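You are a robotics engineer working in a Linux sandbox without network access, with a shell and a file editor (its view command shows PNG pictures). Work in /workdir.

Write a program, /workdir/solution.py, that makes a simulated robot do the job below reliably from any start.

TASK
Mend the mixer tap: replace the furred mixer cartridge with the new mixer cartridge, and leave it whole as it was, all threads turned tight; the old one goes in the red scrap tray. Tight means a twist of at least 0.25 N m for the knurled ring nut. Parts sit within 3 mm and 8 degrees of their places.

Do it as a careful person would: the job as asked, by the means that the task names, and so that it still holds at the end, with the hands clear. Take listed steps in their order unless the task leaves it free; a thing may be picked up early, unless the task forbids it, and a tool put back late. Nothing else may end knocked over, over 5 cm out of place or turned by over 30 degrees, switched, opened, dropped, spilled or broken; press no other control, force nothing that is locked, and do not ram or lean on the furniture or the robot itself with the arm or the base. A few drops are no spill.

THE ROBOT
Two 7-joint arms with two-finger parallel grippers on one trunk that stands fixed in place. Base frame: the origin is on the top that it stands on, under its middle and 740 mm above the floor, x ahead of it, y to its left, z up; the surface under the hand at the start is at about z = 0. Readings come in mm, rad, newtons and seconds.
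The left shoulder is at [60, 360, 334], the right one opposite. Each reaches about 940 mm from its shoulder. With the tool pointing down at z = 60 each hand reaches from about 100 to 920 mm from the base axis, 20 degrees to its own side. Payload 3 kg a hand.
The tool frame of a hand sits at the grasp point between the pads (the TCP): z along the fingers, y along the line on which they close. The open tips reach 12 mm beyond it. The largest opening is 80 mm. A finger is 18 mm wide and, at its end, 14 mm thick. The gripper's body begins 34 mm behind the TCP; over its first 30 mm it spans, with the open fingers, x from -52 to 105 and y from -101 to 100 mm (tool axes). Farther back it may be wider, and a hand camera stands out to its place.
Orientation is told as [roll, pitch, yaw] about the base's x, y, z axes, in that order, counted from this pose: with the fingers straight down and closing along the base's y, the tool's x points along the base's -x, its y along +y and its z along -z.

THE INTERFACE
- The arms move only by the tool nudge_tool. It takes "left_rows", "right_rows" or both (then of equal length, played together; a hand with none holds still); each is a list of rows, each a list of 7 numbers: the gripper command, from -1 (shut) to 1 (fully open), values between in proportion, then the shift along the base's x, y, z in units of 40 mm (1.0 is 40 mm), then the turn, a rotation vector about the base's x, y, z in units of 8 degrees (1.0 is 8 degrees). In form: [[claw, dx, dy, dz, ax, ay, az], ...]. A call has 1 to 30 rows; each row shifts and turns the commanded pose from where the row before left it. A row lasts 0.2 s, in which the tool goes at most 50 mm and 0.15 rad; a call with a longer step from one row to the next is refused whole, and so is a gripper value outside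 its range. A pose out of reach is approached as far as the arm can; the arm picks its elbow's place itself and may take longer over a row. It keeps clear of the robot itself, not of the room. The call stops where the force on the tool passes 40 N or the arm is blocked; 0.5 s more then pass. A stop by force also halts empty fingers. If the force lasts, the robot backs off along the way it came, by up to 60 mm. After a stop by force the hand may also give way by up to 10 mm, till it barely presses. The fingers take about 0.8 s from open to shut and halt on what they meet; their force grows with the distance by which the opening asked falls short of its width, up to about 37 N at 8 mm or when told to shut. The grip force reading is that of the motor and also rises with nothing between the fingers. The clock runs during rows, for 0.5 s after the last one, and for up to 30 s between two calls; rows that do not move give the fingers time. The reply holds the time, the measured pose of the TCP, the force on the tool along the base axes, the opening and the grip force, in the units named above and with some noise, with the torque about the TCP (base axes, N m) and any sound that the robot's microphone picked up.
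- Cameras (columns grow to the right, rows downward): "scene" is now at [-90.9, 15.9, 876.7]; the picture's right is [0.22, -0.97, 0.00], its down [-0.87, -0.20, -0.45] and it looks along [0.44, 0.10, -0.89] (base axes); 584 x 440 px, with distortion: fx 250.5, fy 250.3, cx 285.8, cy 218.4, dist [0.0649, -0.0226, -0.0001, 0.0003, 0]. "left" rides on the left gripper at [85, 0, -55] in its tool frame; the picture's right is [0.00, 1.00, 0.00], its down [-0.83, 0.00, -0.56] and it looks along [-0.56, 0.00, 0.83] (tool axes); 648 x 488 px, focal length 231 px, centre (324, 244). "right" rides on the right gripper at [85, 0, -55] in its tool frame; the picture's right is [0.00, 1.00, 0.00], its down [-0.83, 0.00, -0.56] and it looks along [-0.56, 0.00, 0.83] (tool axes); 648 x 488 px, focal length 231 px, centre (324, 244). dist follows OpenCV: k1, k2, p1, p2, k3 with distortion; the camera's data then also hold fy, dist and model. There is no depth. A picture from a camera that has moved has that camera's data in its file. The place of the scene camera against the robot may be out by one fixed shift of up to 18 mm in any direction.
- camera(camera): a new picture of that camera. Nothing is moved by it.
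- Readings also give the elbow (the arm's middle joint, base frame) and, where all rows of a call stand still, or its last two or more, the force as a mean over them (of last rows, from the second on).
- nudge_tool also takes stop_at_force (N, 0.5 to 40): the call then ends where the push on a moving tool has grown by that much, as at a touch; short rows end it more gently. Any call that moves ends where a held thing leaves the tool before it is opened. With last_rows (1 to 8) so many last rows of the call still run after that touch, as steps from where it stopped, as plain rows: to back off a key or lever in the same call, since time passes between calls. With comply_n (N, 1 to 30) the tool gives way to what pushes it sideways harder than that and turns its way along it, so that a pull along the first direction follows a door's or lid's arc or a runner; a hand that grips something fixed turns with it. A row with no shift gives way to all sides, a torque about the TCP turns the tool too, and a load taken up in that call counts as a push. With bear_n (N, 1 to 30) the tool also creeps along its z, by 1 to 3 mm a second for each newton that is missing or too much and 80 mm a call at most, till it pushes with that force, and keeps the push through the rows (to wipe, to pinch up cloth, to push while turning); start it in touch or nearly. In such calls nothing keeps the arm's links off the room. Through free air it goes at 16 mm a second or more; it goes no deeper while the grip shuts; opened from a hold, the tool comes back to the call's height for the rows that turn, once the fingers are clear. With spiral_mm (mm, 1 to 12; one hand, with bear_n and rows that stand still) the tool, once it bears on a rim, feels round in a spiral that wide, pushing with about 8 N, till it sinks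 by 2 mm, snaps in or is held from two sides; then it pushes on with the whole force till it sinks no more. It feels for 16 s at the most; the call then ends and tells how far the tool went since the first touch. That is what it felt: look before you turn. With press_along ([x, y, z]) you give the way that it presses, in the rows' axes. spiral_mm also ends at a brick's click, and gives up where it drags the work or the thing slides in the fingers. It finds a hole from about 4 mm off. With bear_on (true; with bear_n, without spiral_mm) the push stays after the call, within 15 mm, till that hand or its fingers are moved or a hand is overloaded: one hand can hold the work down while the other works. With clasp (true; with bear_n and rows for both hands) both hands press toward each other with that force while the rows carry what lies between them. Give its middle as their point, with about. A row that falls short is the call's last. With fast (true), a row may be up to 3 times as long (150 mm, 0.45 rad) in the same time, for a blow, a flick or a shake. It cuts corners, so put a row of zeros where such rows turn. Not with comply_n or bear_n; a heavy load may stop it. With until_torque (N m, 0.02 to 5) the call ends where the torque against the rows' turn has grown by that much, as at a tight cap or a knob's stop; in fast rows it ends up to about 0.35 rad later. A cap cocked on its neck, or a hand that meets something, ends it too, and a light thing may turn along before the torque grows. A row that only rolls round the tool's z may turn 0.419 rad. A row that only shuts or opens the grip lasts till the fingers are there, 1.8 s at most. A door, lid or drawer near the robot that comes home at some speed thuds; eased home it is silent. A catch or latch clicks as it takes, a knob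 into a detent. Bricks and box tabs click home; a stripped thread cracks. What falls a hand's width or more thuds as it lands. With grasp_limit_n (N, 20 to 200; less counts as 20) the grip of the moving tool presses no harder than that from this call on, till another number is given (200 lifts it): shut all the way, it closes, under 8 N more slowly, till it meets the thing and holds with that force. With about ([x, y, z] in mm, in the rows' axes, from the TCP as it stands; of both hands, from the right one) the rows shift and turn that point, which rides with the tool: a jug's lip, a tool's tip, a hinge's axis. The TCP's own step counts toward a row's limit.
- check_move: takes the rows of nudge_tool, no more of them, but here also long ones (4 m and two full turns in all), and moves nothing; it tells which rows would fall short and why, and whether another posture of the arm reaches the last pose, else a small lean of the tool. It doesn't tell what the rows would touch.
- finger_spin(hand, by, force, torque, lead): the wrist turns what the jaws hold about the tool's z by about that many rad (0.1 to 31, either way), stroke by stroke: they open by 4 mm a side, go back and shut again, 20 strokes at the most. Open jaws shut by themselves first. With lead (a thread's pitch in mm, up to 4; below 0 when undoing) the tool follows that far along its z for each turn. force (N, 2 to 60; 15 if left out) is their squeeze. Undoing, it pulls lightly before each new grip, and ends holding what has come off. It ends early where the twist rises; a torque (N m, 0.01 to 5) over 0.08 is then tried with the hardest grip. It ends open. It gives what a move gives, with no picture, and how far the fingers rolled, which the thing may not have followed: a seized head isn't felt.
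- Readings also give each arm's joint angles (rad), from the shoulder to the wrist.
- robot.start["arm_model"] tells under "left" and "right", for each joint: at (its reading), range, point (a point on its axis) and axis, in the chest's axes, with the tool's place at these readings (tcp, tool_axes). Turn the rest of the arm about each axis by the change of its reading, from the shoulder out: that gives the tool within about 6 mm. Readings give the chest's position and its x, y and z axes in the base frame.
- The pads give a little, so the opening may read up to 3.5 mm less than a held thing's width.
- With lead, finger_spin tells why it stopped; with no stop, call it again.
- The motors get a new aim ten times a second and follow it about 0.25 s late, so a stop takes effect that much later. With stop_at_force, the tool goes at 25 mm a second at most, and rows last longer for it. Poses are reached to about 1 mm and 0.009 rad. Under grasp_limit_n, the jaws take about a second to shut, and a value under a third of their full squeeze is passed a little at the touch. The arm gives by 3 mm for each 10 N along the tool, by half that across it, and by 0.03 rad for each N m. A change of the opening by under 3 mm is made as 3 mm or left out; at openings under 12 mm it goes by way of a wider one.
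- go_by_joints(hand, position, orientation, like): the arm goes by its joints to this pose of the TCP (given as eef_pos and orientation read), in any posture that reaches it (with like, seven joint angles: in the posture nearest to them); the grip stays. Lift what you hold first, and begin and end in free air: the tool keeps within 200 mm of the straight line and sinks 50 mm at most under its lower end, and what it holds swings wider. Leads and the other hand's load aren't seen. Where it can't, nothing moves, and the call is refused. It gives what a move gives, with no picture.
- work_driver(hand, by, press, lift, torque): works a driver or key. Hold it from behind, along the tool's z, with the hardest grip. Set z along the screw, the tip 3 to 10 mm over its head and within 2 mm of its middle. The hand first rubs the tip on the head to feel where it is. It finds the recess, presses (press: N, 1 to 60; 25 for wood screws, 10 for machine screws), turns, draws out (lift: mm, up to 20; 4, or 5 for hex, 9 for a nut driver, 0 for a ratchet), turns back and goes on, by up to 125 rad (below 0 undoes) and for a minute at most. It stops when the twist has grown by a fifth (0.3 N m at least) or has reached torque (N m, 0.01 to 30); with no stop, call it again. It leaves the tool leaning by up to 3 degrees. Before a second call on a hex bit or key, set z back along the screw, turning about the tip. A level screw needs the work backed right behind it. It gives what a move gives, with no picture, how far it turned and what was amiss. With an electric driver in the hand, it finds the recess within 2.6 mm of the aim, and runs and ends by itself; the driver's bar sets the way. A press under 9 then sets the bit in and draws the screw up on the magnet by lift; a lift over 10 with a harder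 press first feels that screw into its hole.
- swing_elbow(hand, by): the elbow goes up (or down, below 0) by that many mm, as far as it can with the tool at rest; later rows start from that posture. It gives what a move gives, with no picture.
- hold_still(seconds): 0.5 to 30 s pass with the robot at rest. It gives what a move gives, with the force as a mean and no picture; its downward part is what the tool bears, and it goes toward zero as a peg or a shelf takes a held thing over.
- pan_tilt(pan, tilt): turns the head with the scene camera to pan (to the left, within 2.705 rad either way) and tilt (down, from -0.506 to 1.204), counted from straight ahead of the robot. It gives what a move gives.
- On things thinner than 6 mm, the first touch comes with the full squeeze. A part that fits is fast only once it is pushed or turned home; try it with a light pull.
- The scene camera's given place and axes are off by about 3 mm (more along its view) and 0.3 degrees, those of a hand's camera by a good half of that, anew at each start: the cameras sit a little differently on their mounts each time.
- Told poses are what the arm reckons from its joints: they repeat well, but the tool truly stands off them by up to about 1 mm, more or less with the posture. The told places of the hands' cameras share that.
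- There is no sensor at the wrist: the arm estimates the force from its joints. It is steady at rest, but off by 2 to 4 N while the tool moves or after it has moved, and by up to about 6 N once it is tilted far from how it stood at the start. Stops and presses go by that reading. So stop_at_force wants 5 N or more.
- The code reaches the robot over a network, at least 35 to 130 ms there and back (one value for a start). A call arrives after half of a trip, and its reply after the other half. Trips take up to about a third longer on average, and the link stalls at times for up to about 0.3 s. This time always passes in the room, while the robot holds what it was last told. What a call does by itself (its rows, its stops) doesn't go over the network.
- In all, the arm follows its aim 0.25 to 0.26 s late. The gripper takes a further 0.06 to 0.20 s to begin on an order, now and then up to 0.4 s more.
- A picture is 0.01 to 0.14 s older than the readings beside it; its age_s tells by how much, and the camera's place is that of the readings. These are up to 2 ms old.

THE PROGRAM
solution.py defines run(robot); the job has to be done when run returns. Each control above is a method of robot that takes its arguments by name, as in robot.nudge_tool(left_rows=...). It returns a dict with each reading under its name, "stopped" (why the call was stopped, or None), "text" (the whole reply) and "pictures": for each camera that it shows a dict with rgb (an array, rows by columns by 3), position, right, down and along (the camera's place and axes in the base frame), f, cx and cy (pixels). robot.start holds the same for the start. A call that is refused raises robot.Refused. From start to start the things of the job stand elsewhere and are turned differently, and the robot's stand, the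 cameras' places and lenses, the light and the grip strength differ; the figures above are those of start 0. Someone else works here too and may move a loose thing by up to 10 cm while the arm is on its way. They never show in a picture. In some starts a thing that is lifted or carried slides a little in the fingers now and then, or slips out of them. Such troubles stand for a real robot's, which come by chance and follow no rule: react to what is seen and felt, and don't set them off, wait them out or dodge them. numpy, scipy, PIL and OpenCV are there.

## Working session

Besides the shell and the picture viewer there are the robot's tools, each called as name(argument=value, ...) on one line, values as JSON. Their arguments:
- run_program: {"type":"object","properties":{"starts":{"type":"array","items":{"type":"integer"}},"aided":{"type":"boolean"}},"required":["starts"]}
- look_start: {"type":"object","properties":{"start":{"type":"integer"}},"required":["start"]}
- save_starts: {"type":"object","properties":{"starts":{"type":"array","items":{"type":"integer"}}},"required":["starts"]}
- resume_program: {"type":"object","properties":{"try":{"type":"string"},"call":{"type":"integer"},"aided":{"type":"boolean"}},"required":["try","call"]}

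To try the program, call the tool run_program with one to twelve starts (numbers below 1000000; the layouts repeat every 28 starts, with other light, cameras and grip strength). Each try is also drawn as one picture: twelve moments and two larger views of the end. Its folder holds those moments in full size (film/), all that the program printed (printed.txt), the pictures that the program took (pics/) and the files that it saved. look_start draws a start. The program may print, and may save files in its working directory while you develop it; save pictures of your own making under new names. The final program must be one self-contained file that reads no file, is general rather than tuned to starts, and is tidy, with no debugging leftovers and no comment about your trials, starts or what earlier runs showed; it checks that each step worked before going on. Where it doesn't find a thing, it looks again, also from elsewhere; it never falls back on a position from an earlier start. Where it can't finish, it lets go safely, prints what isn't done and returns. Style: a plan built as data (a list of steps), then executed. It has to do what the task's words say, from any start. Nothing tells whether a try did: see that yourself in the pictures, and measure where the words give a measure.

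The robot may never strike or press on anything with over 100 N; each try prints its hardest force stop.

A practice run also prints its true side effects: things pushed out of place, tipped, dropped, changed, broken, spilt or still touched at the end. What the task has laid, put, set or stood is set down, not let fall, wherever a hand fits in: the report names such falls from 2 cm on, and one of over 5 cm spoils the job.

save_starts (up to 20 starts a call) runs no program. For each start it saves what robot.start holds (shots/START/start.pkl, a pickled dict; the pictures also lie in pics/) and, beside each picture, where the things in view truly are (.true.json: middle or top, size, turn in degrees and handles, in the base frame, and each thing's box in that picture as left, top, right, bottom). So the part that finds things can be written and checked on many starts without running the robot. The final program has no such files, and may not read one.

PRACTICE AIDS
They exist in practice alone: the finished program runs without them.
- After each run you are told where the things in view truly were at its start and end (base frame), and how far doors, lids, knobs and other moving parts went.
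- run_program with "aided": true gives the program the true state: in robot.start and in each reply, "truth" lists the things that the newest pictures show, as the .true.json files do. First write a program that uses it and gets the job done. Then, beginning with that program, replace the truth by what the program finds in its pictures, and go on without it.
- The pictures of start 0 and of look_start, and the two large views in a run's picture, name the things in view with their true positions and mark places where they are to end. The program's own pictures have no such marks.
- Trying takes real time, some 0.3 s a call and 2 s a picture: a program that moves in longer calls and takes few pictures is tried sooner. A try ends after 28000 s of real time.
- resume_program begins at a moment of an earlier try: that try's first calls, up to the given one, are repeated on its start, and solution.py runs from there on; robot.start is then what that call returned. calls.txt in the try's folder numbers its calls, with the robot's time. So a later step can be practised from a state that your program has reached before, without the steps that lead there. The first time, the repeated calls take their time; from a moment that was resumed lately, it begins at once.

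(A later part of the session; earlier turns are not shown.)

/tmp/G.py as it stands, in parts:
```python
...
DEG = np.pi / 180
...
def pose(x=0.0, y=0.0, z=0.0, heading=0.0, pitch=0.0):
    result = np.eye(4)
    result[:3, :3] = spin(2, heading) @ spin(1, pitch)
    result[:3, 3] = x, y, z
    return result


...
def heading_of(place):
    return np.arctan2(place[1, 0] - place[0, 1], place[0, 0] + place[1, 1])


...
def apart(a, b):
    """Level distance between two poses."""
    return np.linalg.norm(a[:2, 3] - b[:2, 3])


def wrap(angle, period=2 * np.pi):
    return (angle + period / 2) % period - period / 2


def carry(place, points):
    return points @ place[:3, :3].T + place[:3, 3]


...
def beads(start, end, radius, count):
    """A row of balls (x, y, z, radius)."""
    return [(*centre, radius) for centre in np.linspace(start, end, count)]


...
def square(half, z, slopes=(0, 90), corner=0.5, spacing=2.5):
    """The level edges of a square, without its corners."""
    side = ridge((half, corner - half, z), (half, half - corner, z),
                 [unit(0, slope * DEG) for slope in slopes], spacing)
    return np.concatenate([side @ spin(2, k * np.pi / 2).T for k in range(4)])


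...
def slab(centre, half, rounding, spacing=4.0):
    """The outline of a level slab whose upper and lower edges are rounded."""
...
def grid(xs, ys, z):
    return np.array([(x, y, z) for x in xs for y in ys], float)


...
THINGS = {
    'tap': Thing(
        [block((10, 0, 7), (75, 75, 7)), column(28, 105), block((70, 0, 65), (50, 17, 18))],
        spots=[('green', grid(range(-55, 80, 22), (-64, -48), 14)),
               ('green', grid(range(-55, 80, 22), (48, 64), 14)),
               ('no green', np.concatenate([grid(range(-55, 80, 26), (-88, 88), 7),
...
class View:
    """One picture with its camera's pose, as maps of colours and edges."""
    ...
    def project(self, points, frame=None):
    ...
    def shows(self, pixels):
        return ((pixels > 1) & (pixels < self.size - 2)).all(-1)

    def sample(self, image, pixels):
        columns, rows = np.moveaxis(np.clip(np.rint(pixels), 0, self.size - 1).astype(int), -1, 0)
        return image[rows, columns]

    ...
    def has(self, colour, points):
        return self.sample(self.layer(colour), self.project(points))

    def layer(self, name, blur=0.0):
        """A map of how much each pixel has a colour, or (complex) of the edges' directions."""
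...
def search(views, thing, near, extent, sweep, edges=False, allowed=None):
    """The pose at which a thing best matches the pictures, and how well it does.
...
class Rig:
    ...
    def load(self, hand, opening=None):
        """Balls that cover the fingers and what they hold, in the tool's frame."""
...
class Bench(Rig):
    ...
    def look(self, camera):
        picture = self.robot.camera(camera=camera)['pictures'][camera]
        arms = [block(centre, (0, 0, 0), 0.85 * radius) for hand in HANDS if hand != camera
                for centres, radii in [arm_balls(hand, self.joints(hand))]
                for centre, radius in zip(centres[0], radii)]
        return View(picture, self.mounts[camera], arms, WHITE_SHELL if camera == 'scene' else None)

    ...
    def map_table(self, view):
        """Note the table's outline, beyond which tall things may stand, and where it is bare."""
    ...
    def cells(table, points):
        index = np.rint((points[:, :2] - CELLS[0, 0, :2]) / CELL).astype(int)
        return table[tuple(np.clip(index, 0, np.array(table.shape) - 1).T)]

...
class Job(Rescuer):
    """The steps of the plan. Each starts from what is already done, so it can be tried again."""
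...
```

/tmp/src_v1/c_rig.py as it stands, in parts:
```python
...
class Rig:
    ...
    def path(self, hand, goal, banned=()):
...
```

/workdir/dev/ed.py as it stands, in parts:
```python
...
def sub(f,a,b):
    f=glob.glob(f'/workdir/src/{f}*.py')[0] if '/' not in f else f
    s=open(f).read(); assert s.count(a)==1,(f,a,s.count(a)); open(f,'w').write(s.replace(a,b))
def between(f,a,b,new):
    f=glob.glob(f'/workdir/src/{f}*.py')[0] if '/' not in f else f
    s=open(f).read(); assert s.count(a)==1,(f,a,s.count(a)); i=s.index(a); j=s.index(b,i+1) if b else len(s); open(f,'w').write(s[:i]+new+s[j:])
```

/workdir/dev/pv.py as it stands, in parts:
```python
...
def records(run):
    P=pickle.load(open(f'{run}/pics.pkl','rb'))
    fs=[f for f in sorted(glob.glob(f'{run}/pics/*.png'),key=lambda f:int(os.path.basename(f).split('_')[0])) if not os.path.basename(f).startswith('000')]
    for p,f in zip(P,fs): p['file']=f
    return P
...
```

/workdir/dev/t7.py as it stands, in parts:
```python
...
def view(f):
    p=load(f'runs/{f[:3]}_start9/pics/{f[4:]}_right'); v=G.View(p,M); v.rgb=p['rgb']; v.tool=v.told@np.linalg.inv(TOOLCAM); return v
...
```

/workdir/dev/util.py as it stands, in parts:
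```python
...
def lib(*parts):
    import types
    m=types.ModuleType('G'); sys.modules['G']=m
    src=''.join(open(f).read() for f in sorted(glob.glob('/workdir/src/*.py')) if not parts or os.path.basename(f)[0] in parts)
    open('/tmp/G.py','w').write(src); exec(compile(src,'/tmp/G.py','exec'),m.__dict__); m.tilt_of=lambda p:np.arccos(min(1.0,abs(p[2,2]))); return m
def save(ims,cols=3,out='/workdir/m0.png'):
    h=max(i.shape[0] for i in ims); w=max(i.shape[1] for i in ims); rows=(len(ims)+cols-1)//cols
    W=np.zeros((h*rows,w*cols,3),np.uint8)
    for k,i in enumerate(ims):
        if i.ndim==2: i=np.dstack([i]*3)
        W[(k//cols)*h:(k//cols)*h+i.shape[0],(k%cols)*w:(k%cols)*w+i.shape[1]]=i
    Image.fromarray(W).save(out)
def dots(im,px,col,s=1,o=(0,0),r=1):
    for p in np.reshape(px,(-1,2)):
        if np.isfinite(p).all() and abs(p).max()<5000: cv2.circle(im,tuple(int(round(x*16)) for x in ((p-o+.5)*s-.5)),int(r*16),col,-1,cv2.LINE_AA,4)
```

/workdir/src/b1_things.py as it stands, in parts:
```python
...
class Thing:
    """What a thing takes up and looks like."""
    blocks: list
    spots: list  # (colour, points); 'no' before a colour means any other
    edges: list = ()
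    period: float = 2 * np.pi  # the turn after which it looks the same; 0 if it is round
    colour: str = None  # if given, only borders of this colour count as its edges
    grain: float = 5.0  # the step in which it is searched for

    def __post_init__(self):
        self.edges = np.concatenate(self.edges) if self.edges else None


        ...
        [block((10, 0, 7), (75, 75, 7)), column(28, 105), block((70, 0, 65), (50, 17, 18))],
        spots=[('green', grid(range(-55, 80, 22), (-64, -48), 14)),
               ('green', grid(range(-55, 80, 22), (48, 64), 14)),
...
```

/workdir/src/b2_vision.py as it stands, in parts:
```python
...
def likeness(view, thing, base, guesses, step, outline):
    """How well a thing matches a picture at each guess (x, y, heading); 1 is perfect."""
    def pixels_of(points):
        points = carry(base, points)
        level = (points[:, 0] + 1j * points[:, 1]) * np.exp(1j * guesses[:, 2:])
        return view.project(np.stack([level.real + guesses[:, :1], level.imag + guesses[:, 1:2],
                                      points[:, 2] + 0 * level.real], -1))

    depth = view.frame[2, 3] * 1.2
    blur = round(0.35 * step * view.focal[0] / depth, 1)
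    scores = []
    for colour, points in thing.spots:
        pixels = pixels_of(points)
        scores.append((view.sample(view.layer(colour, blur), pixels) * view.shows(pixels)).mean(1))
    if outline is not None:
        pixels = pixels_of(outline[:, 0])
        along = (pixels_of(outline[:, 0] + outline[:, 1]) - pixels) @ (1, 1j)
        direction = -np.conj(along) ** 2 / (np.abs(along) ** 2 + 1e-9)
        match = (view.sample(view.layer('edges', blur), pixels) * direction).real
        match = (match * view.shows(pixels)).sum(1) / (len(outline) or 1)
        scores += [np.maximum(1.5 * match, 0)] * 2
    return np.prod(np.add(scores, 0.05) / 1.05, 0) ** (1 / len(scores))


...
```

View /workdir/m0.png

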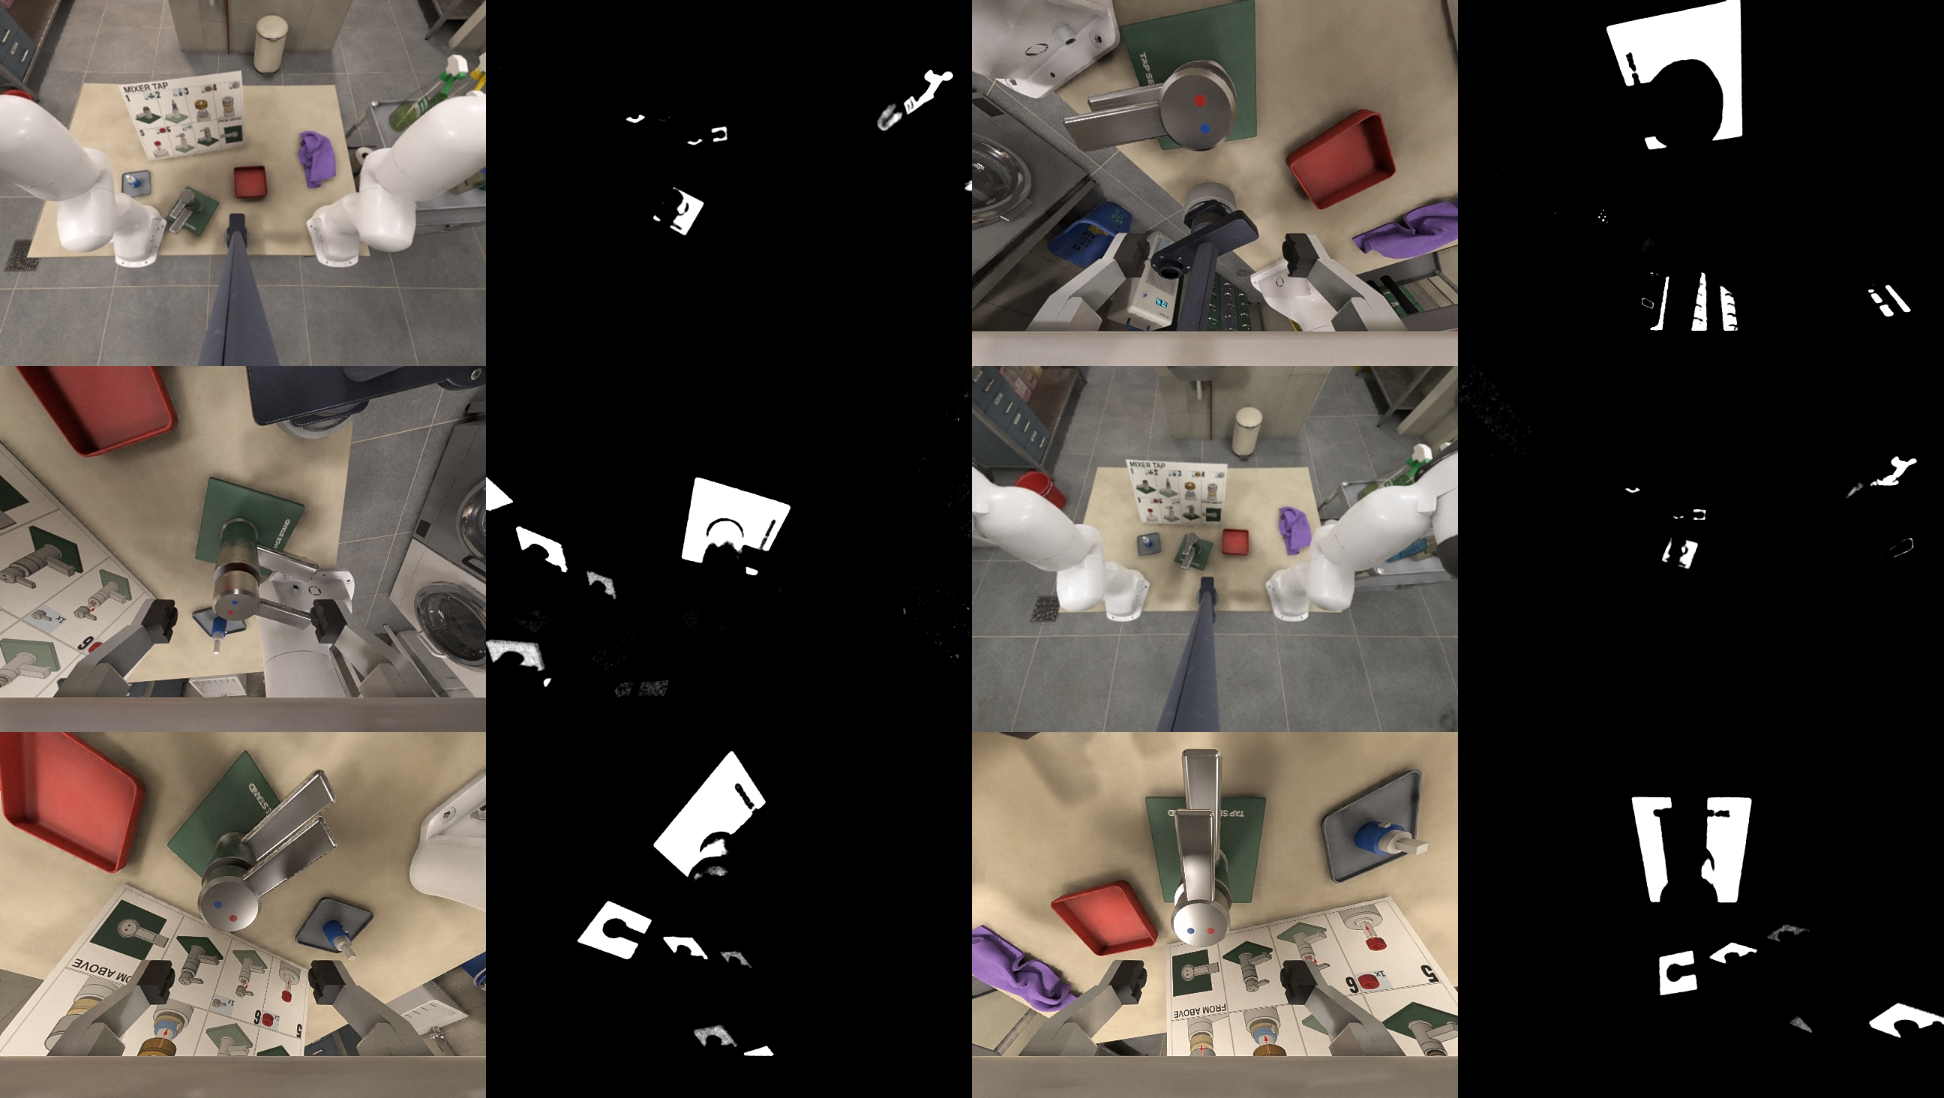

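```bash
cd /workdir; cp -r src /tmp/src_v6; cat dev/ed.py; cat dev/z_debug.py; cat > /tmp/g2.py <<'E'
import sys; sys.path.insert(0,'/workdir/dev')
from pv import *
import time
G=lib(); out=[]
for r in sorted(glob.glob('/workdir/runs/0[2-9]*')):
    if not os.path.exists(r+'/pics.pkl'): continue
    try: P=[p for p in records(r) if 'file' in p]
    except Exception as e: continue
    if len(P)<25 or P[0]['cam']!='scene' or P[0]['n']>30: continue
    late=[p for p in P if 'tap' in p['at'] and 'lever' not in p['at']]
    if not late: continue
    out.append((r,P[0],[p for p in P if p['cam']!='scene' and 'tap' in p['at'] and G.apart(p['tool'],p['at']['tap'])<30 and p['tool'][2,3]>200],late[0]['at']['tap']))
    print(r,len(out[-1][2]),G.apart(late[0]['at']['tap'],P[-1]['at']['tap']).round(1))
pickle.dump(out,open('/tmp/taps.pkl','wb'))
E
OMP_NUM_THREADS=1 python /tmp/g2.py
```

```text
import glob
def sub(f,a,b):
    f=glob.glob(f'/workdir/src/{f}*.py')[0] if '/' not in f else f
    s=open(f).read(); assert s.count(a)==1,(f,a,s.count(a)); open(f,'w').write(s.replace(a,b))
def between(f,a,b,new):
    f=glob.glob(f'/workdir/src/{f}*.py')[0] if '/' not in f else f
    s=open(f).read(); assert s.count(a)==1,(f,a,s.count(a)); i=s.index(a); j=s.index(b,i+1) if b else len(s); open(f,'w').write(s[:i]+new+s[j:])


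# ======================================================================== development logging
import time as _time, pickle as _pickle, traceback as _tb, sys as _sys
np.set_printoptions(precision=2, suppress=True, linewidth=220)
_log = open('log.txt', 'w')
_S = {'truth': {}, 'n': 0, 'job': None}
_NAMES = {'mixer tap': ('tap', 27.5), 'tap lever': ('lever', 28), 'chrome shroud': ('shroud', 0), 'stop ring': ('ring', 0), 'knurled ring nut': ('nut', 0),
          'new mixer cartridge': ('new cartridge', 1.5), 'furred mixer cartridge': ('old cartridge', 1.5), 'red scrap tray': ('scrap tray', 0), 'leaflet': ('leaflet', 0), 'grey spares tray': ('grey tray', 0)}
def tilt_of(place): return np.arccos(min(1.0, abs(place[2, 2])))
def _L(*a): print(*a, file=_log, flush=True)
def _P(p): return f'[{p[0,3]:.1f} {p[1,3]:.1f} {p[2,3]:.1f} h{heading_of(p)/DEG:.1f} t{tilt_of(p)/DEG:.1f}]'
def _vs(name, p):
    t = _S['truth'].get(name)
    if t is None: return ''
    per = THINGS[name].period
    return f'ERR {name}: {p[0,3]-t[0]:.1f} {p[1,3]-t[1]:.1f} {p[2,3]-t[2]:.1f} {wrap(heading_of(p)-t[3], per)/DEG if per else 0:.1f} tilt {t[4]}'
class _Robot:
    def __init__(s, r): s.r = r; s.start = r.start; s.Refused = r.Refused
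    def __getattr__(s, name):
        def f(**k):
            _S['n'] += 1
            if name in ('nudge_tool', 'go_by_joints') and _S.get('drop'):
                r = _S['drop'](s, name, k)
                if r: return r
            try: r = getattr(s.r, name)(**k)
            except s.r.Refused as e:
                _L(f'#{_S["n"]} {name} REFUSED {e}'); raise
            if name == 'camera':
                _S['truth'] = {}
                for t in r.get('truth', []):
                    if t['name'] in _NAMES:
                        n, off = _NAMES[t['name']]; a = (t['yaw'] - 90) * DEG; c = t.get('centre') or t['top']
                        z = t['foot_top_z'][0] if 'foot_top_z' in t else 0
                        if n == 'lever' and t.get('tilt', 0) < 6: z = c[2] - 18 + 0.5 * t.get('tilt', 0)
                        _S['truth'][n] = (c[0] - off * np.cos(a), c[1] - off * np.sin(a), z, a, t.get('tilt', 0))
                _L(f'#{_S["n"]} PIC {k["camera"]}', ' '.join(f'{n[:5]}({t[0]:.0f},{t[1]:.0f},{t[2]:.0f},h{t[3]/DEG:.0f},t{t[4]})' for n, t in _S['truth'].items()))
                j = _S['job']
                _S.setdefault('pics', []).append(dict(n=_S['n'], cam=k['camera'], truth=r.get('truth'), at=dict(j.at), held=j.held, in_hand=None if j.in_hand is None else j.in_hand.copy(), mounted=list(j.mounted),
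                    mount=j.mounts[k['camera']], q={h: j.joints(h) for h in HANDS}, tool=j.tool(k['camera']) if k['camera'] != 'scene' else None))
                _pickle.dump(_S['pics'], open('pics.pkl', 'wb'))
                return r
            if name == 'check_move':
                if 'short' in r['text']: _L(f'#{_S["n"]} check', r['text'][:150])
                return r
            h = k.get('hand') or ('left' if 'left_rows' in k else 'right' if 'right_rows' in k else _S['job'].hand or 'right')
            what = ''
            if h + '_rows' in k:
                R = np.array(k[h + '_rows']); what = f'g{(R[-1,0]+1)*40:.0f} d{R[:,1:4].sum(0)*40} r{R[:,4:].sum(0)*8} n{len(R)} ' + ' '.join(f'{a}={b}' for a, b in k.items() if 'rows' not in a)
            heard = [l for l in r['text'].split('\n') if l.startswith('heard')]
            _L(f'#{_S["n"]} {name[:5]} {h[0]} {what} -> t{r["t"]} p{np.array(r[h+"_eef_pos"])} o{np.array(r[h+"_orientation"])/DEG} F{np.array(r[h+"_contact_force"])} M{r[h+"_moment"][2]} w{r[h+"_grip_width"]}',
               f'q{np.array(r[h+"_joint angles"])}' if name == 'go_by_joints' else '', *heard, ('STOP ' + r['stopped'][:260]) if r['stopped'] else '')
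            return r
        return f
def _wrap(cls, name, after=None, before=True):
    old = getattr(cls, name)
    def new(self, *a, **k):
        if before: _L(f'>> {name}', *[x for x in a if isinstance(x, str)])
        t = _time.process_time(); r = old(self, *a, **k)
        if after: _L('   ', name, after(self, r, *a), f'{_time.process_time()-t:.1f}s')
        return r
    setattr(cls, name, new)
_fit, _search = fit_edges, search
def fit_edges(views, edges, place, *a, **k):
    r = _fit(views, edges, place, *a, **k); _L(f'      fit {_P(place)} -> {_P(r[0])} q{r[2]:.2f}', difference(np.eye(4), r[1]) * (1, 1, 1, 57, 57, 57) if not np.allclose(r[1], np.eye(4)) else ''); return r
def search(*a, **k):
    r = _search(*a, **k); _L(f'      search {_P(r[0])} s{r[1]:.2f}'); return r
_wrap(Bench, 'sight', lambda s, r, n, *a: f'{_P(s.at[n])} moved {r:.1f} {_vs(n, s.at[n])}', False)
_wrap(Bench, 'sight_held', lambda s, r, *a: f'in hand {s.in_hand[:3,3]} {_vs(s.held, s.tool(s.holder) @ s.in_hand)}', False)
_wrap(Bench, 'sight_stem', lambda s, r, *a: 'STEM ' + _vs(s.mounted[0], s.at[s.mounted[0]]), False)
_wrap(Rig, 'get_to', lambda s, ok, r, *a: f'{ok} {r.hand} side {heading_of(r.hold @ FINGERS_DOWN)/DEG:.0f} lean {tilt_of(r.hold)/DEG:.0f} merit {r.merit:.0f} at {_P(a[0])}', False)
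for _n in ('set_down', 'park', 'put_on', 'pick_up', 'sits'): _wrap(Fitter, _n)
_wrap(Rescuer, 'match', lambda s, r, n, *a: f'{_P(r[0])} up{r[0][2,2]:.2f} score {r[1]:.2f}', False)
_wrap(Rescuer, 'examine', lambda s, r, n, near, e: f'near {_P(near)} -> {_P(r[0])} up{r[0][2,2]:.2f} score {r[1]:.2f}', False)
for _n in ('recover', 'hand_over'): _wrap(Rescuer, _n)
def _guard(cls, name):
    old = getattr(cls, name)
    def new(self, *a, **k):
        try: return old(self, *a, **k)
        except Exception as e:
            _dump(self, e); raise
    setattr(cls, name, new)
def _dump(job, e):
    _L('FAILED', repr(e), [f'{x.name}:{x.lineno}' for x in _tb.extract_tb(e.__traceback__) if x.name not in ('f', 'new')])
    _S['fails'] = _S.get('fails', 0) + 1
    _pickle.dump({k: ({a: b for a, b in v.items() if a not in ('pictures', 'arm_model')} if k == 'reading' else v) for k, v in job.__dict__.items() if k not in ('robot', 'first_view')}, open(f'state{_S["fails"]}.pkl', 'wb'))
_guard(Rescuer, 'recover')
def _step(words, action):
    def f(job, *a):
        _S['job'] = job; _L('=====', words)
        try: return action(job, *a)
        except Exception as e:
            _dump(job, e); raise
    return f
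PLAN[:] = [(w, _step(w, a), *r) for w, a, *r in PLAN]
_run = run
def run(robot): _run(_Robot(robot))
/workdir/runs/022_start0 14 0.8
/workdir/runs/022_start9 15 0.2
/workdir/runs/023_start0 14 0.2
/workdir/runs/023_start12 22 1.3
/workdir/runs/023_start20 15 0.4
/workdir/runs/023_start9 23 1.2
/workdir/runs/024_start0 14 0.1
/workdir/runs/024_start1 15 1.2
/workdir/runs/024_start11 22 6.7
/workdir/runs/024_start2 15 0.7
/workdir/runs/024_start20 19 1.2
/workdir/runs/024_start4 19 3.6
/workdir/runs/025_start13 22 0.5
/workdir/runs/025_start14 22 0.3
/workdir/runs/025_start15 14 0.2
/workdir/runs/025_start21 24 0.2
/workdir/runs/025_start22 13 32.5
/workdir/runs/025_start24 22 0.6
/workdir/runs/025_start25 22 0.2
/workdir/runs/025_start27 22 0.1
/workdir/runs/025_start7 14 0.5
/workdir/runs/025_start8 13 0.3
/workdir/runs/030_start0 14 0.8
/workdir/runs/030_start1 22 0.2
/workdir/runs/030_start15 22 0.2
/workdir/runs/030_start23 22 1.4
/workdir/runs/030_start4 21 3.9
/workdir/runs/030_start7 22 0.3
/workdir/runs/032_start20 13 0.4
/workdir/runs/033_start10 14 0.2
/workdir/runs/033_start11 14 3.2
/workdir/runs/033_start14 14 0.2
/workdir/runs/033_start22 11 31.9
/workdir/runs/033_start25 14 0.3
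/workdir/runs/033_start8 14 0.4
/workdir/runs/034_start1 9 0.2
/workdir/runs/034_start13 24 0.7
/workdir/runs/034_start15 24 0.1
/workdir/runs/034_start23 25 1.5
/workdir/runs/034_start7 22 0.1
/workdir/runs/034_start9 24 0.2
/workdir/runs/035_start0 22 0.8
/workdir/runs/035_start16 9 0.1
/workdir/runs/035_start17 9 20.7
/workdir/runs/035_start18 22 4.4
/workdir/runs/035_start22 8 31.0
/workdir/runs/035_start3 10 0.0
/workdir/runs/035_start4 11 0.3
/workdir/runs/036_start10 22 0.2
/workdir/runs/036_start12 22 0.3
/workdir/runs/036_start16 23 0.0
/workdir/runs/036_start17 22 23.6
/workdir/runs/036_start2 22 0.6
/workdir/runs/036_start20 23 0.3
/workdir/runs/036_start22 19 32.2
/workdir/runs/036_start3 23 0.5
/workdir/runs/036_start4 22 1.7
/workdir/runs/036_start5 23 0.5
/workdir/runs/036_start6 22 1.7
/workdir/runs/036_start8 25 1.4
/workdir/runs/039_start28 22 0.5
/workdir/runs/039_start29 36 1.2
/workdir/runs/039_start35 22 0.6
/workdir/runs/039_start37 23 0.3
/workdir/runs/039_start39 22 0.4
/workdir/runs/039_start41 22 0.5
/workdir/runs/039_start42 22 1.4
/workdir/runs/039_start46 22 9.7
/workdir/runs/039_start47 22 0.4
/workdir/runs/039_start49 23 0.6
/workdir/runs/039_start54 22 0.1
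/workdir/runs/039_start55 22 0.7
```

```bash
cd /workdir; for r in 036_start22 036_start17 039_start46; do echo == $r; grep -E "=====|sight \[.*ERR tap|^    sight" runs/$r/log.txt | awk '/=====/{print; next} {print substr($0,1,120)}' | grep -E "=====|ERR tap" | head -60; done | head -150
```

```text
== 036_start22
===== find the things on the table
===== measure the tap
    sight [522.1 45.0 0.0 h161.8 t0.0] moved 13.4 ERR tap: 16.2 -8.5 0.0 179.8 tilt 0 0.6s
===== take the lever off
    sight [506.4 52.9 0.0 h-18.4 t0.0] moved 0.3 ERR tap: 0.5 -0.6 0.0 -0.4 tilt 0 0.5s
    sight [506.3 52.9 0.0 h-18.4 t0.0] moved 0.1 ERR tap: 0.5 -0.6 0.0 -0.4 tilt 0 0.1s
===== take the stop ring off
    sight [506.1 52.7 0.0 h-18.4 t0.0] moved 0.3 ERR tap: 0.3 -0.8 0.0 -0.4 tilt 0 0.4s
    sight [506.3 53.0 0.0 h-18.4 t0.0] moved 0.3 ERR tap: 0.4 -0.5 0.0 -0.4 tilt 0 0.1s
===== take the shroud off
    sight [506.2 52.6 0.0 h-18.4 t0.0] moved 0.4 ERR tap: 0.4 -0.9 0.0 -0.4 tilt 0 0.5s
    sight [505.9 52.9 0.0 h-18.4 t0.0] moved 0.4 ERR tap: 0.1 -0.6 0.0 -0.4 tilt 0 0.1s
===== unscrew the ring nut
    sight [506.2 52.4 0.0 h-18.4 t0.0] moved 0.5 ERR tap: 0.3 -1.1 0.0 -0.4 tilt 0 0.4s
    sight [505.9 52.6 0.0 h-18.4 t0.0] moved 0.3 ERR tap: 0.1 -0.9 0.0 -0.4 tilt 0 0.1s
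    sight [506.0 52.6 0.0 h-18.4 t0.0] moved 0.1 ERR tap: 0.2 -0.9 0.0 -0.4 tilt 0 0.5s
    sight [505.8 52.8 0.0 h-18.4 t0.0] moved 0.3 ERR tap: -0.1 -0.7 0.0 -0.4 tilt 0 0.1s
    sight [505.7 52.6 0.0 h-18.3 t0.0] moved 0.3 ERR tap: -0.1 -0.9 0.0 -0.3 tilt 0 0.4s
    sight [505.7 52.7 0.0 h-18.3 t0.0] moved 0.1 ERR tap: -0.2 -0.8 0.0 -0.3 tilt 0 0.1s
===== put the furred cartridge in the scrap tray
    sight [505.7 53.0 0.0 h-18.4 t0.0] moved 0.3 ERR tap: -0.1 -0.5 0.0 -0.4 tilt 0 0.3s
    sight [505.8 52.9 0.0 h-18.4 t0.0] moved 0.2 ERR tap: -0.0 -0.6 0.0 -0.4 tilt 0 0.1s
===== find the lug of the new cartridge
===== put the new cartridge in
    sight [505.8 52.9 0.0 h-18.4 t0.0] moved 0.1 ERR tap: -0.1 -0.6 0.0 -0.4 tilt 0 0.3s
    sight [505.7 52.9 0.0 h-18.3 t0.0] moved 0.1 ERR tap: -0.1 -0.6 0.0 -0.3 tilt 0 0.1s
    sight [505.8 52.8 0.0 h-18.4 t0.0] moved 0.1 ERR tap: -0.1 -0.7 0.0 -0.4 tilt 0 0.1s
===== put the ring nut on
    sight [505.7 53.0 0.0 h-18.4 t0.0] moved 0.2 ERR tap: -0.1 -0.5 0.0 -0.4 tilt 0 0.5s
    sight [505.7 53.2 0.0 h-18.4 t0.0] moved 0.1 ERR tap: -0.1 -0.3 0.0 -0.4 tilt 0 0.1s
    sight [506.0 53.1 0.0 h-18.4 t0.0] moved 0.3 ERR tap: 0.1 -0.4 0.0 -0.4 tilt 0 0.1s
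===== tighten the ring nut
    sight [505.9 52.9 0.0 h-18.3 t0.0] moved 0.2 ERR tap: 0.1 -0.6 0.0 -0.3 tilt 0 0.3s
    sight [505.8 53.1 0.0 h-18.4 t0.0] moved 0.3 ERR tap: -0.1 -0.4 0.0 -0.4 tilt 0 0.1s
    sight [505.9 53.0 0.0 h-18.3 t0.0] moved 0.2 ERR tap: 0.1 -0.5 0.0 -0.3 tilt 0 0.4s
    sight [505.7 52.9 0.0 h-18.4 t0.0] moved 0.2 ERR tap: -0.2 -0.6 0.0 -0.4 tilt 0 0.1s
    sight [505.1 52.7 0.0 h-18.2 t0.0] moved 0.6 ERR tap: 0.2 -0.8 0.0 -0.2 tilt 0 0.4s
    sight [505.2 52.7 0.0 h-18.2 t0.0] moved 0.1 ERR tap: 0.3 -0.8 0.0 -0.2 tilt 0 0.1s
    sight [504.9 52.6 0.0 h-18.2 t0.0] moved 0.3 ERR tap: 0.0 -0.9 0.0 -0.2 tilt 0 0.1s
===== put the shroud on
    sight [505.1 52.7 0.0 h-18.2 t0.0] moved 0.2 ERR tap: 0.2 -0.8 0.0 -0.2 tilt 0 0.6s
    sight [504.7 52.7 0.0 h-18.2 t0.0] moved 0.3 ERR tap: -0.1 -0.8 0.0 -0.2 tilt 0 0.1s
    sight [504.8 52.5 0.0 h-18.2 t0.0] moved 0.2 ERR tap: -0.0 -1.0 0.0 -0.2 tilt 0 0.1s
===== put the stop ring on
    sight [504.9 53.0 0.0 h-18.2 t0.0] moved 0.5 ERR tap: 0.1 -0.5 0.0 -0.2 tilt 0 0.4s
    sight [505.1 52.6 0.0 h-18.2 t0.0] moved 0.5 ERR tap: 0.2 -0.9 0.0 -0.2 tilt 0 0.1s
    sight [505.0 53.0 0.0 h-18.2 t0.0] moved 0.4 ERR tap: 0.2 -0.5 0.0 -0.2 tilt 0 0.1s
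===== put the lever on
    sight [505.2 52.7 0.0 h-18.2 t0.0] moved 0.4 ERR tap: 0.3 -0.8 0.0 -0.2 tilt 0 0.3s
    sight [505.0 52.8 0.0 h-18.2 t0.0] moved 0.3 ERR tap: 0.1 -0.6 0.0 -0.2 tilt 0 0.1s
    sight [505.1 52.6 0.0 h-18.2 t0.0] moved 0.3 ERR tap: 0.3 -0.9 0.0 -0.2 tilt 0 0.1s
===== take the hands away
== 036_start17
===== find the things on the table
===== measure the tap
    sight [408.1 -83.8 0.0 h175.6 t0.0] moved 6.3 ERR tap: 17.5 -4.7 0.0 179.6 tilt 0 0.5s
===== take the lever off
    sight [390.8 -77.8 0.0 h-4.4 t0.0] moved 0.3 ERR tap: 0.2 1.2 0.0 -0.4 tilt 0 0.4s
    sight [390.9 -78.2 0.0 h-4.5 t0.0] moved 0.4 ERR tap: 0.4 0.9 0.0 -0.5 tilt 0 0.1s
===== take the stop ring off
    sight [390.6 -77.9 0.0 h-4.5 t0.0] moved 0.4 ERR tap: 0.1 1.2 0.0 -0.5 tilt 0 0.5s
    sight [390.8 -78.1 0.0 h-4.4 t0.0] moved 0.3 ERR tap: 0.3 1.0 0.0 -0.4 tilt 0 0.1s
===== take the stop ring off
===== take the shroud off
    sight [390.5 -78.1 0.0 h-4.5 t0.0] moved 0.4 ERR tap: -0.1 1.0 0.0 -0.5 tilt 0 0.3s
    sight [390.8 -78.1 0.0 h-4.5 t0.0] moved 0.3 ERR tap: 0.2 0.9 0.0 -0.5 tilt 0 0.1s
===== unscrew the ring nut
    sight [390.8 -78.0 0.0 h-4.4 t0.0] moved 0.2 ERR tap: 0.2 1.1 0.0 -0.4 tilt 0 0.3s
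    sight [390.8 -78.1 0.0 h-4.5 t0.0] moved 0.2 ERR tap: 0.3 0.9 0.0 -0.5 tilt 0 0.1s
    sight [390.7 -77.9 0.0 h-4.5 t0.0] moved 0.3 ERR tap: 0.1 1.2 0.0 -0.5 tilt 0 0.3s
    sight [390.6 -78.0 0.0 h-4.4 t0.0] moved 0.1 ERR tap: 0.1 1.1 0.0 -0.4 tilt 0 0.1s
    sight [390.5 -77.7 0.0 h-4.4 t0.0] moved 0.4 ERR tap: 0.9 1.4 0.0 -0.4 tilt 0 0.5s
    sight [390.5 -78.0 0.0 h-4.5 t0.0] moved 0.3 ERR tap: 0.9 1.1 0.0 -0.5 tilt 0 0.1s
===== put the furred cartridge in the scrap tray
    sight [390.4 -77.8 0.0 h-4.5 t0.0] moved 0.2 ERR tap: 0.8 1.3 0.0 -0.5 tilt 0 0.4s
    sight [390.6 -78.1 0.0 h-4.4 t0.0] moved 0.3 ERR tap: 1.0 1.0 0.0 -0.4 tilt 0 0.1s
===== find the lug of the new cartridge
===== put the new cartridge in
    sight [390.4 -77.3 0.0 h-4.4 t0.0] moved 0.8 ERR tap: 0.8 1.8 0.0 -0.4 tilt 0 0.3s
    sight [390.5 -77.9 0.0 h-4.5 t0.0] moved 0.7 ERR tap: 0.9 1.1 0.0 -0.5 tilt 0 0.1s
    sight [390.4 -77.7 0.0 h-4.4 t0.0] moved 0.3 ERR tap: 0.8 1.4 0.0 -0.4 tilt 0 0.1s
===== put the ring nut on
===== put the ring nut on
    sight [392.3 -78.0 0.0 h-4.4 t0.0] moved 2.0 ERR tap: 2.8 1.1 0.0 -0.4 tilt 0 0.5s
    sight [391.1 -77.9 0.0 h-4.4 t0.0] moved 1.2 ERR tap: 1.5 1.2 0.0 -0.4 tilt 0 0.2s
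    sight [392.4 -77.8 0.0 h-4.4 t0.0] moved 1.3 ERR tap: 2.9 1.3 0.0 -0.4 tilt 0 0.2s
===== tighten the ring nut
    sight [392.5 -77.8 0.0 h-4.4 t0.0] moved 0.1 ERR tap: 2.9 1.3 0.0 -0.4 tilt 0 0.5s
    sight [391.1 -77.7 0.0 h-4.5 t0.0] moved 1.4 ERR tap: 1.5 1.4 0.0 -0.5 tilt 0 0.2s
    sight [392.5 -77.5 0.0 h-4.4 t0.0] moved 1.4 ERR tap: 2.9 1.5 0.0 -0.4 tilt 0 0.5s
    sight [392.4 -77.7 0.0 h-4.4 t0.0] moved 0.2 ERR tap: 2.8 1.4 0.0 -0.4 tilt 0 0.2s
    sight [392.6 -77.7 0.0 h-4.5 t0.0] moved 0.2 ERR tap: 3.0 1.4 0.0 -0.5 tilt 0 0.5s
    sight [391.3 -77.6 0.0 h-4.5 t0.0] moved 1.3 ERR tap: 1.7 1.5 0.0 -0.5 tilt 0 0.2s
    sight [392.3 -77.8 0.0 h-4.4 t0.0] moved 1.0 ERR tap: 2.7 1.3 0.0 -0.4 tilt 0 0.1s
===== put the shroud on
===== put the shroud on
    sight [390.4 -77.8 0.0 h-4.6 t0.0] moved 1.9 ERR tap: 0.8 1.3 0.0 -0.6 tilt 0 0.4s
    sight [390.2 -77.9 0.0 h-4.6 t0.0] moved 0.2 ERR tap: 0.7 1.2 0.0 -0.6 tilt 0 0.1s
    sight [390.5 -77.5 0.0 h-4.6 t0.0] moved 0.4 ERR tap: 0.9 1.5 0.0 -0.6 tilt 0 0.1s
===== put the stop ring on
    sight [391.9 -77.7 0.0 h-4.6 t0.0] moved 1.5 ERR tap: 2.4 1.3 0.0 -0.6 tilt 0 0.5s
    sight [392.1 -77.9 0.0 h-4.6 t0.0] moved 0.2 ERR tap: 2.5 1.2 0.0 -0.6 tilt 0 0.1s
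    sight [392.1 -77.8 0.0 h-4.7 t0.0] moved 0.1 ERR tap: 2.5 1.3 0.0 -0.7 tilt 0 0.1s
===== put the lever on
    sight [390.7 -77.8 0.0 h-4.5 t0.0] moved 1.4 ERR tap: 1.1 1.3 0.0 -0.5 tilt 0 0.4s
    sight [390.7 -77.7 0.0 h-4.6 t0.0] moved 0.1 ERR tap: 1.2 1.4 0.0 -0.6 tilt 0 0.1s
    sight [390.6 -77.7 0.0 h-4.5 t0.0] moved 0.1 ERR tap: 1.0 1.4 0.0 -0.5 tilt 0 0.1s
===== take the hands away
== 039_start46
===== find the things on the table
===== measure the tap
===== take the lever off
===== take the stop ring off
===== take the shroud off
===== unscrew the ring nut
===== put the furred cartridge in the scrap tray
===== find the lug of the new cartridge
===== put the new cartridge in
===== put the ring nut on
===== tighten the ring nut
===== put the shroud on
===== put the stop ring on
===== put the lever on
===== take the hands away
```

```bash
cd /workdir; sed -i "s/late=\[p for p in P if 'tap' in p\['at'\] and 'lever' not in p\['at'\]\]/late=[p for p in P if 'tap' in p['at'] and 'ring' in p['mounted'] and 'lever' not in p['mounted']]/" /tmp/g2.py; OMP_NUM_THREADS=1 python /tmp/g2.py | awk '$3>2'; grep -E "=====|^    sight \[.* 0.0 h" runs/039_start46/log.txt | cut -c1-90 | head -70
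```

```text
/workdir/runs/024_start4 19 3.6
/workdir/runs/030_start4 21 3.9
/workdir/runs/035_start18 22 4.4
===== find the things on the table
===== measure the tap
    sight [68.2 -127.5 0.0 h-38.2 t0.0] moved 8.6  0.4s
===== take the lever off
    sight [69.8 -127.7 0.0 h-38.3 t0.0] moved 0.4  0.3s
    sight [69.7 -128.0 0.0 h-38.3 t0.0] moved 0.3  0.1s
    sight [259.2 -130.4 0.0 h59.1 t0.0] moved 0.9  1.0s
===== take the stop ring off
    sight [69.6 -127.7 0.0 h-38.3 t0.0] moved 0.3  0.3s
    sight [69.7 -127.6 0.0 h-38.3 t0.0] moved 0.1  0.1s
    sight [379.3 -10.6 0.0 h-0.3 t0.0] moved 0.9  0.3s
===== take the shroud off
    sight [69.5 -128.0 0.0 h-38.3 t0.0] moved 0.5  0.4s
    sight [69.7 -127.8 0.0 h-38.3 t0.0] moved 0.3  0.1s
===== unscrew the ring nut
    sight [69.7 -127.8 0.0 h-38.3 t0.0] moved 0.1  0.5s
    sight [69.7 -127.6 0.0 h-38.3 t0.0] moved 0.1  0.1s
    sight [69.7 -127.9 0.0 h-38.3 t0.0] moved 0.2  0.5s
    sight [69.8 -127.9 0.0 h-38.3 t0.0] moved 0.1  0.1s
    sight [69.5 -127.7 0.0 h-38.3 t0.0] moved 0.4  0.4s
    sight [69.3 -127.7 0.0 h-38.3 t0.0] moved 0.2  0.1s
    sight [440.5 189.0 0.0 h-0.0 t0.0] moved 1.1  0.4s
===== put the furred cartridge in the scrap tray
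    sight [69.4 -127.9 0.0 h-38.4 t0.0] moved 0.2  0.6s
    sight [69.5 -127.8 0.0 h-38.4 t0.0] moved 0.1  0.2s
    sight [227.8 84.5 0.0 h20.8 t0.0] moved 2.7  0.5s
===== find the lug of the new cartridge
===== put the new cartridge in
    sight [69.7 -128.7 0.0 h-38.3 t0.0] moved 0.9  0.5s
    sight [70.6 -129.7 0.0 h-38.3 t0.0] moved 1.3  0.1s
    sight [69.6 -128.7 0.0 h-38.3 t0.0] moved 1.4  0.1s
===== put the ring nut on
    sight [440.9 189.6 0.0 h-0.0 t0.0] moved 0.7  0.4s
    sight [440.7 189.4 0.0 h-0.0 t0.0] moved 0.3  0.1s
    sight [68.8 -127.9 0.0 h-38.3 t0.0] moved 1.1  0.5s
    sight [69.3 -128.0 0.0 h-38.4 t0.0] moved 0.5  0.1s
    sight [68.9 -128.0 0.0 h-38.3 t0.0] moved 0.4  0.1s
===== tighten the ring nut
    sight [68.8 -128.4 0.0 h-38.3 t0.0] moved 0.4  0.5s
    sight [69.2 -127.9 0.0 h-38.3 t0.0] moved 0.6  0.1s
    sight [69.2 -128.0 0.0 h-38.3 t0.0] moved 0.1  0.5s
    sight [68.9 -127.8 0.0 h-38.3 t0.0] moved 0.3  0.1s
    sight [69.2 -128.0 0.0 h-38.3 t0.0] moved 0.4  0.5s
    sight [69.0 -128.0 0.0 h-38.3 t0.0] moved 0.2  0.1s
    sight [68.8 -127.8 0.0 h-38.4 t0.0] moved 0.3  0.1s
===== put the shroud on
    sight [69.5 -127.7 0.0 h-38.4 t0.0] moved 0.7  0.5s
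    sight [69.6 -127.3 0.0 h-38.3 t0.0] moved 0.4  0.1s
    sight [69.6 -127.5 0.0 h-38.4 t0.0] moved 0.2  0.1s
===== put the stop ring on
    sight [380.1 -10.4 0.0 h-0.6 t0.0] moved 0.8  0.6s
    sight [379.4 -9.9 0.0 h-0.3 t0.0] moved 0.8  0.1s
    sight [69.6 -127.8 0.0 h-38.4 t0.0] moved 0.3  0.5s
    sight [69.5 -127.7 0.0 h-38.3 t0.0] moved 0.1  0.1s
    sight [69.8 -127.9 0.0 h-38.4 t0.0] moved 0.4  0.1s
===== put the lever on
    sight [259.7 -130.4 0.0 h59.1 t0.0] moved 0.5  4.3s
    sight [259.3 -130.6 0.0 h60.0 t0.0] moved 0.4  0.4s
    sight [69.6 -127.7 0.0 h-38.3 t0.0] moved 0.3  0.5s
    sight [69.5 -127.5 0.0 h-38.3 t0.0] moved 0.2  0.1s
    sight [69.6 -127.6 0.0 h-38.3 t0.0] moved 0.2  0.1s
===== take the hands away
```

```bash
cd /workdir; cat > /tmp/g3.py <<'E'
import sys; sys.path.insert(0,'/workdir/dev')
from pv import *
import time
G=lib(); D=pickle.load(open('/tmp/taps.pkl','rb')); DEG=G.DEG
class R: pass
def mid(p): return p@G.pose(10)
bad=0; rows=[]; t0=time.time()
for r,p,hs,T in D:
    d=load(p['file'])
    rb=R(); rb.start={h+'_joint angles':p['q'][h] for h in G.HANDS}; rb.camera=lambda **k:{'pictures':{'scene':d}}
    j=G.Job(rb); v=j.look('scene'); j.map_table(v)
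    pl,s=G.search([v],G.THINGS['tap'],G.pose(200,0,0),640,np.pi,allowed=lambda q:j.cells(j.table_top,q)>0)
    e=G.apart(mid(pl),mid(T)); a=G.wrap(G.heading_of(pl)-G.heading_of(T))/DEG
    rows.append((e,abs(a),s))
    if e>15 or abs(a)>8 or s<0.85: print(r[-12:],f'{e:.0f} {a:.0f} s{s:.2f}')
rows=np.array(rows); print(len(rows),np.median(rows,0),(time.time()-t0)/len(rows))
E
OMP_NUM_THREADS=1 python /tmp/g3.py
```

```text
Traceback (most recent call last):
  File "/tmp/g3.py", line 10, in <module>
    rb=R(); rb.start={h+'_joint angles':p['q'][h] for h in G.HANDS}; rb.camera=lambda **k:{'pictures':{'scene':d}}
                                        ~^^^^^
KeyError: 'q'
```

```bash
cd /workdir; sed -i "s/p\['q'\]\[h\] for/(p['q'][h] if 'q' in p else G.rest_posture(110*DEG)) for/" /tmp/g3.py; OMP_NUM_THREADS=1 python /tmp/g3.py
```

```text
s/022_start9 15 13 s0.87
/023_start12 18 0 s0.95
/023_start20 14 -12 s0.79
s/023_start9 15 13 s0.86
s/024_start1 20 -12 s0.79
/024_start20 16 16 s0.80
s/024_start4 15 -2 s0.90
/025_start14 16 2 s0.80
/025_start21 11 3 s0.79
/025_start22 13 -177 s0.94
/025_start27 10 14 s0.82
s/030_start1 6 -10 s0.78
s/030_start4 15 2 s0.90
/032_start20 16 -12 s0.77
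/033_start14 13 2 s0.78
/033_start22 12 -176 s0.95
s/034_start1 6 -12 s0.79
/034_start23 15 1 s0.89
/035_start16 19 1 s0.98
/035_start17 3 177 s0.93
/035_start22 11 -176 s0.95
s/035_start4 22 -2 s0.91
/036_start16 17 1 s0.98
/036_start17 4 179 s0.89
/036_start20 44 -169 s0.78
/036_start22 11 -175 s0.95
s/036_start4 16 -0 s0.91
s/036_start5 23 -2 s0.94
s/036_start8 16 1 s1.00
/039_start28 19 -0 s0.98
/039_start29 71 101 s0.73
/039_start37 15 8 s0.80
/039_start42 15 2 s0.82
/039_start49 30 -51 s0.67
/039_start54 12 7 s0.84
/039_start55 11 13 s0.86
72 [12.19151643  1.9535651   0.90863159] 3.0778397586610584
```

```bash
cd /workdir; cat > /tmp/e1.py <<'E'
import sys; sys.path.insert(0,'/workdir/dev')
from ed import *
sub('b1',"""    grain: float = 5.0  # the step in which it is searched for
""","""    grain: float = 5.0  # the step in which it is searched for
    tall: list = ()  # balls that cover what may hide the spots of that colour
""")
between('b1',"""        spots=[('green', grid(range(-55, 80, 22), (-64, -48), 14)),""","""    'scrap tray'""","""        spots=[*[('green', square(half, 14, spacing=22)[:, 0] + (10, 0, 0)) for half in (48, 65)],
               ('no green', square(88, 7, spacing=26)[:, 0] + (10, 0, 0)),
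               ('no green', np.concatenate([grid(range(40, 81, 10), (-6, 6), z) for z in (75, 160)])),
               ('no table', np.concatenate([grid(range(85, 116, 10), (-6, 6), 75),
                                            grid(range(-15, 76, 15), (0,), 160)]))],
        edges=[slab((10, 0, 7), (75, 75, 7), 3)], colour='green', grain=14,
        tall=beads((0, 0, 25), (0, 0, 140), 29, 5) + beads((40, 0, 62), (105, 0, 70), 19, 4)
        + beads((40, 0, 155), (70, 0, 160), 14, 3)),
""")
sub('b2',"""    depth = view.frame[2, 3] * 1.2
""","""    def open_to_view(points):
        balls, eye = np.array(thing.tall), view.frame[:3, 3] - base[:3, 3]
        level = (eye[:2] - guesses[:, :2]) @ (1, 1j) * np.exp(-1j * guesses[:, 2])
        rays = (np.c_[level.real, level.imag, eye[2] + 0 * level.real] @ base[:3, :3])[:, None] - points
        rays /= np.linalg.norm(rays, axis=-1, keepdims=True)
        ahead = balls[:, :3] - points[:, None]
        least = np.sqrt(np.maximum((ahead ** 2).sum(-1) - balls[:, 3] ** 2, 0))
        return (ahead @ rays.transpose(1, 2, 0) < least[..., None]).all(1).T

    depth = view.frame[2, 3] * 1.2
""")
sub('b2',"""        scores.append((view.sample(view.layer(colour, blur), pixels) * view.shows(pixels)).mean(1))
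""","""        match = view.sample(view.layer(colour, blur), pixels) * view.shows(pixels)
        shown = open_to_view(points) + 0.01 if thing.tall and colour == thing.colour else None
        scores.append(np.average(match, 1, shown))
""")
E
python /tmp/e1.py; OMP_NUM_THREADS=1 python /tmp/g3.py
```

```text
s/022_start9 15 -7 s0.84
/023_start12 19 -3 s0.93
/023_start20 9 1 s0.80
s/023_start9 15 3 s0.82
/024_start20 9 1 s0.79
s/024_start4 19 2 s0.87
/025_start14 22 -1 s0.89
/025_start22 14 -179 s0.94
/025_start24 19 1 s0.85
s/025_start8 15 1 s0.97
/030_start23 16 -2 s0.93
s/030_start4 20 -3 s0.87
/032_start20 8 -15 s0.79
/033_start14 17 -5 s0.87
/033_start22 13 -177 s0.95
s/033_start8 15 1 s0.98
/034_start15 16 -0 s0.96
s/034_start9 15 -6 s0.85
/035_start17 0 180 s0.91
/035_start18 7 -2 s0.85
/035_start22 13 -177 s0.95
s/035_start4 18 0 s0.86
/036_start17 2 179 s0.88
/036_start20 12 -15 s0.78
/036_start22 12 -177 s0.95
s/036_start3 17 -5 s0.92
s/036_start4 17 -0 s0.87
s/036_start5 19 -1 s0.94
s/036_start8 16 1 s0.97
/039_start29 21 -4 s0.94
/039_start35 17 -5 s0.96
/039_start37 6 -1 s0.82
/039_start42 15 -2 s0.90
/039_start54 18 -2 s0.94
72 [12.90003981  2.23625953  0.92203954] 5.2871959375010595
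```

```bash
cd /workdir; cat > /tmp/g4.py <<'E'
import sys; sys.path.insert(0,'/workdir/dev')
from pv import *
G=lib(); D=pickle.load(open('/tmp/taps.pkl','rb')); DEG=G.DEG; ims=[]
for r,p,hs,T in D:
    if r[-11:] not in ('036_start20','039_start37','036_start22','039_start49','039_start29','035_start18'): continue
    d=load(p['file']); v=G.View(d,np.eye(4),(),G.WHITE_SHELL)
    pl,s=G.search([v],G.THINGS['tap'],T,60,np.pi)
    c=v.project(G.carry(pl,np.array([[10,0,60.]])))[0].astype(int); half=45; S=6; o=c-half
    im=cv2.resize(d['rgb'][o[1]:o[1]+2*half,o[0]:o[0]+2*half],None,fx=S,fy=S,interpolation=cv2.INTER_CUBIC)
    for (col,pts),rgb in zip(G.THINGS['tap'].spots,((0,255,0),(0,255,0),(255,0,0),(255,0,255),(0,0,255))):
        dots(im,v.project(G.carry(pl,pts)),rgb,S,o,2); print(col,v.has(col,G.carry(pl,pts)).mean().round(2),end='; ')
    print(r[-11:],s); ims.append(im)
save(ims,3)
E
OMP_NUM_THREADS=1 python /tmp/g4.py
```

```text
green 0.85; green 0.86; no green 1.0; no green 1.0; no table 0.46; 035_start18 0.8533793901897285
green 0.56; green 0.56; no green 1.0; no green 0.72; no table 0.63; 036_start20 0.7841517471892089
green 0.8; green 0.82; no green 1.0; no green 0.97; no table 0.83; 036_start22 0.9555616313568964
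green 0.49; green 0.52; no green 1.0; no green 0.99; no table 0.88; 039_start29 0.9339229231137479
green 0.51; green 0.57; no green 1.0; no green 1.0; no table 0.49; 039_start37 0.8191078100870319
green 0.46; green 0.58; no green 1.0; no green 0.98; no table 0.56; 039_start49 0.8666867160540506
```

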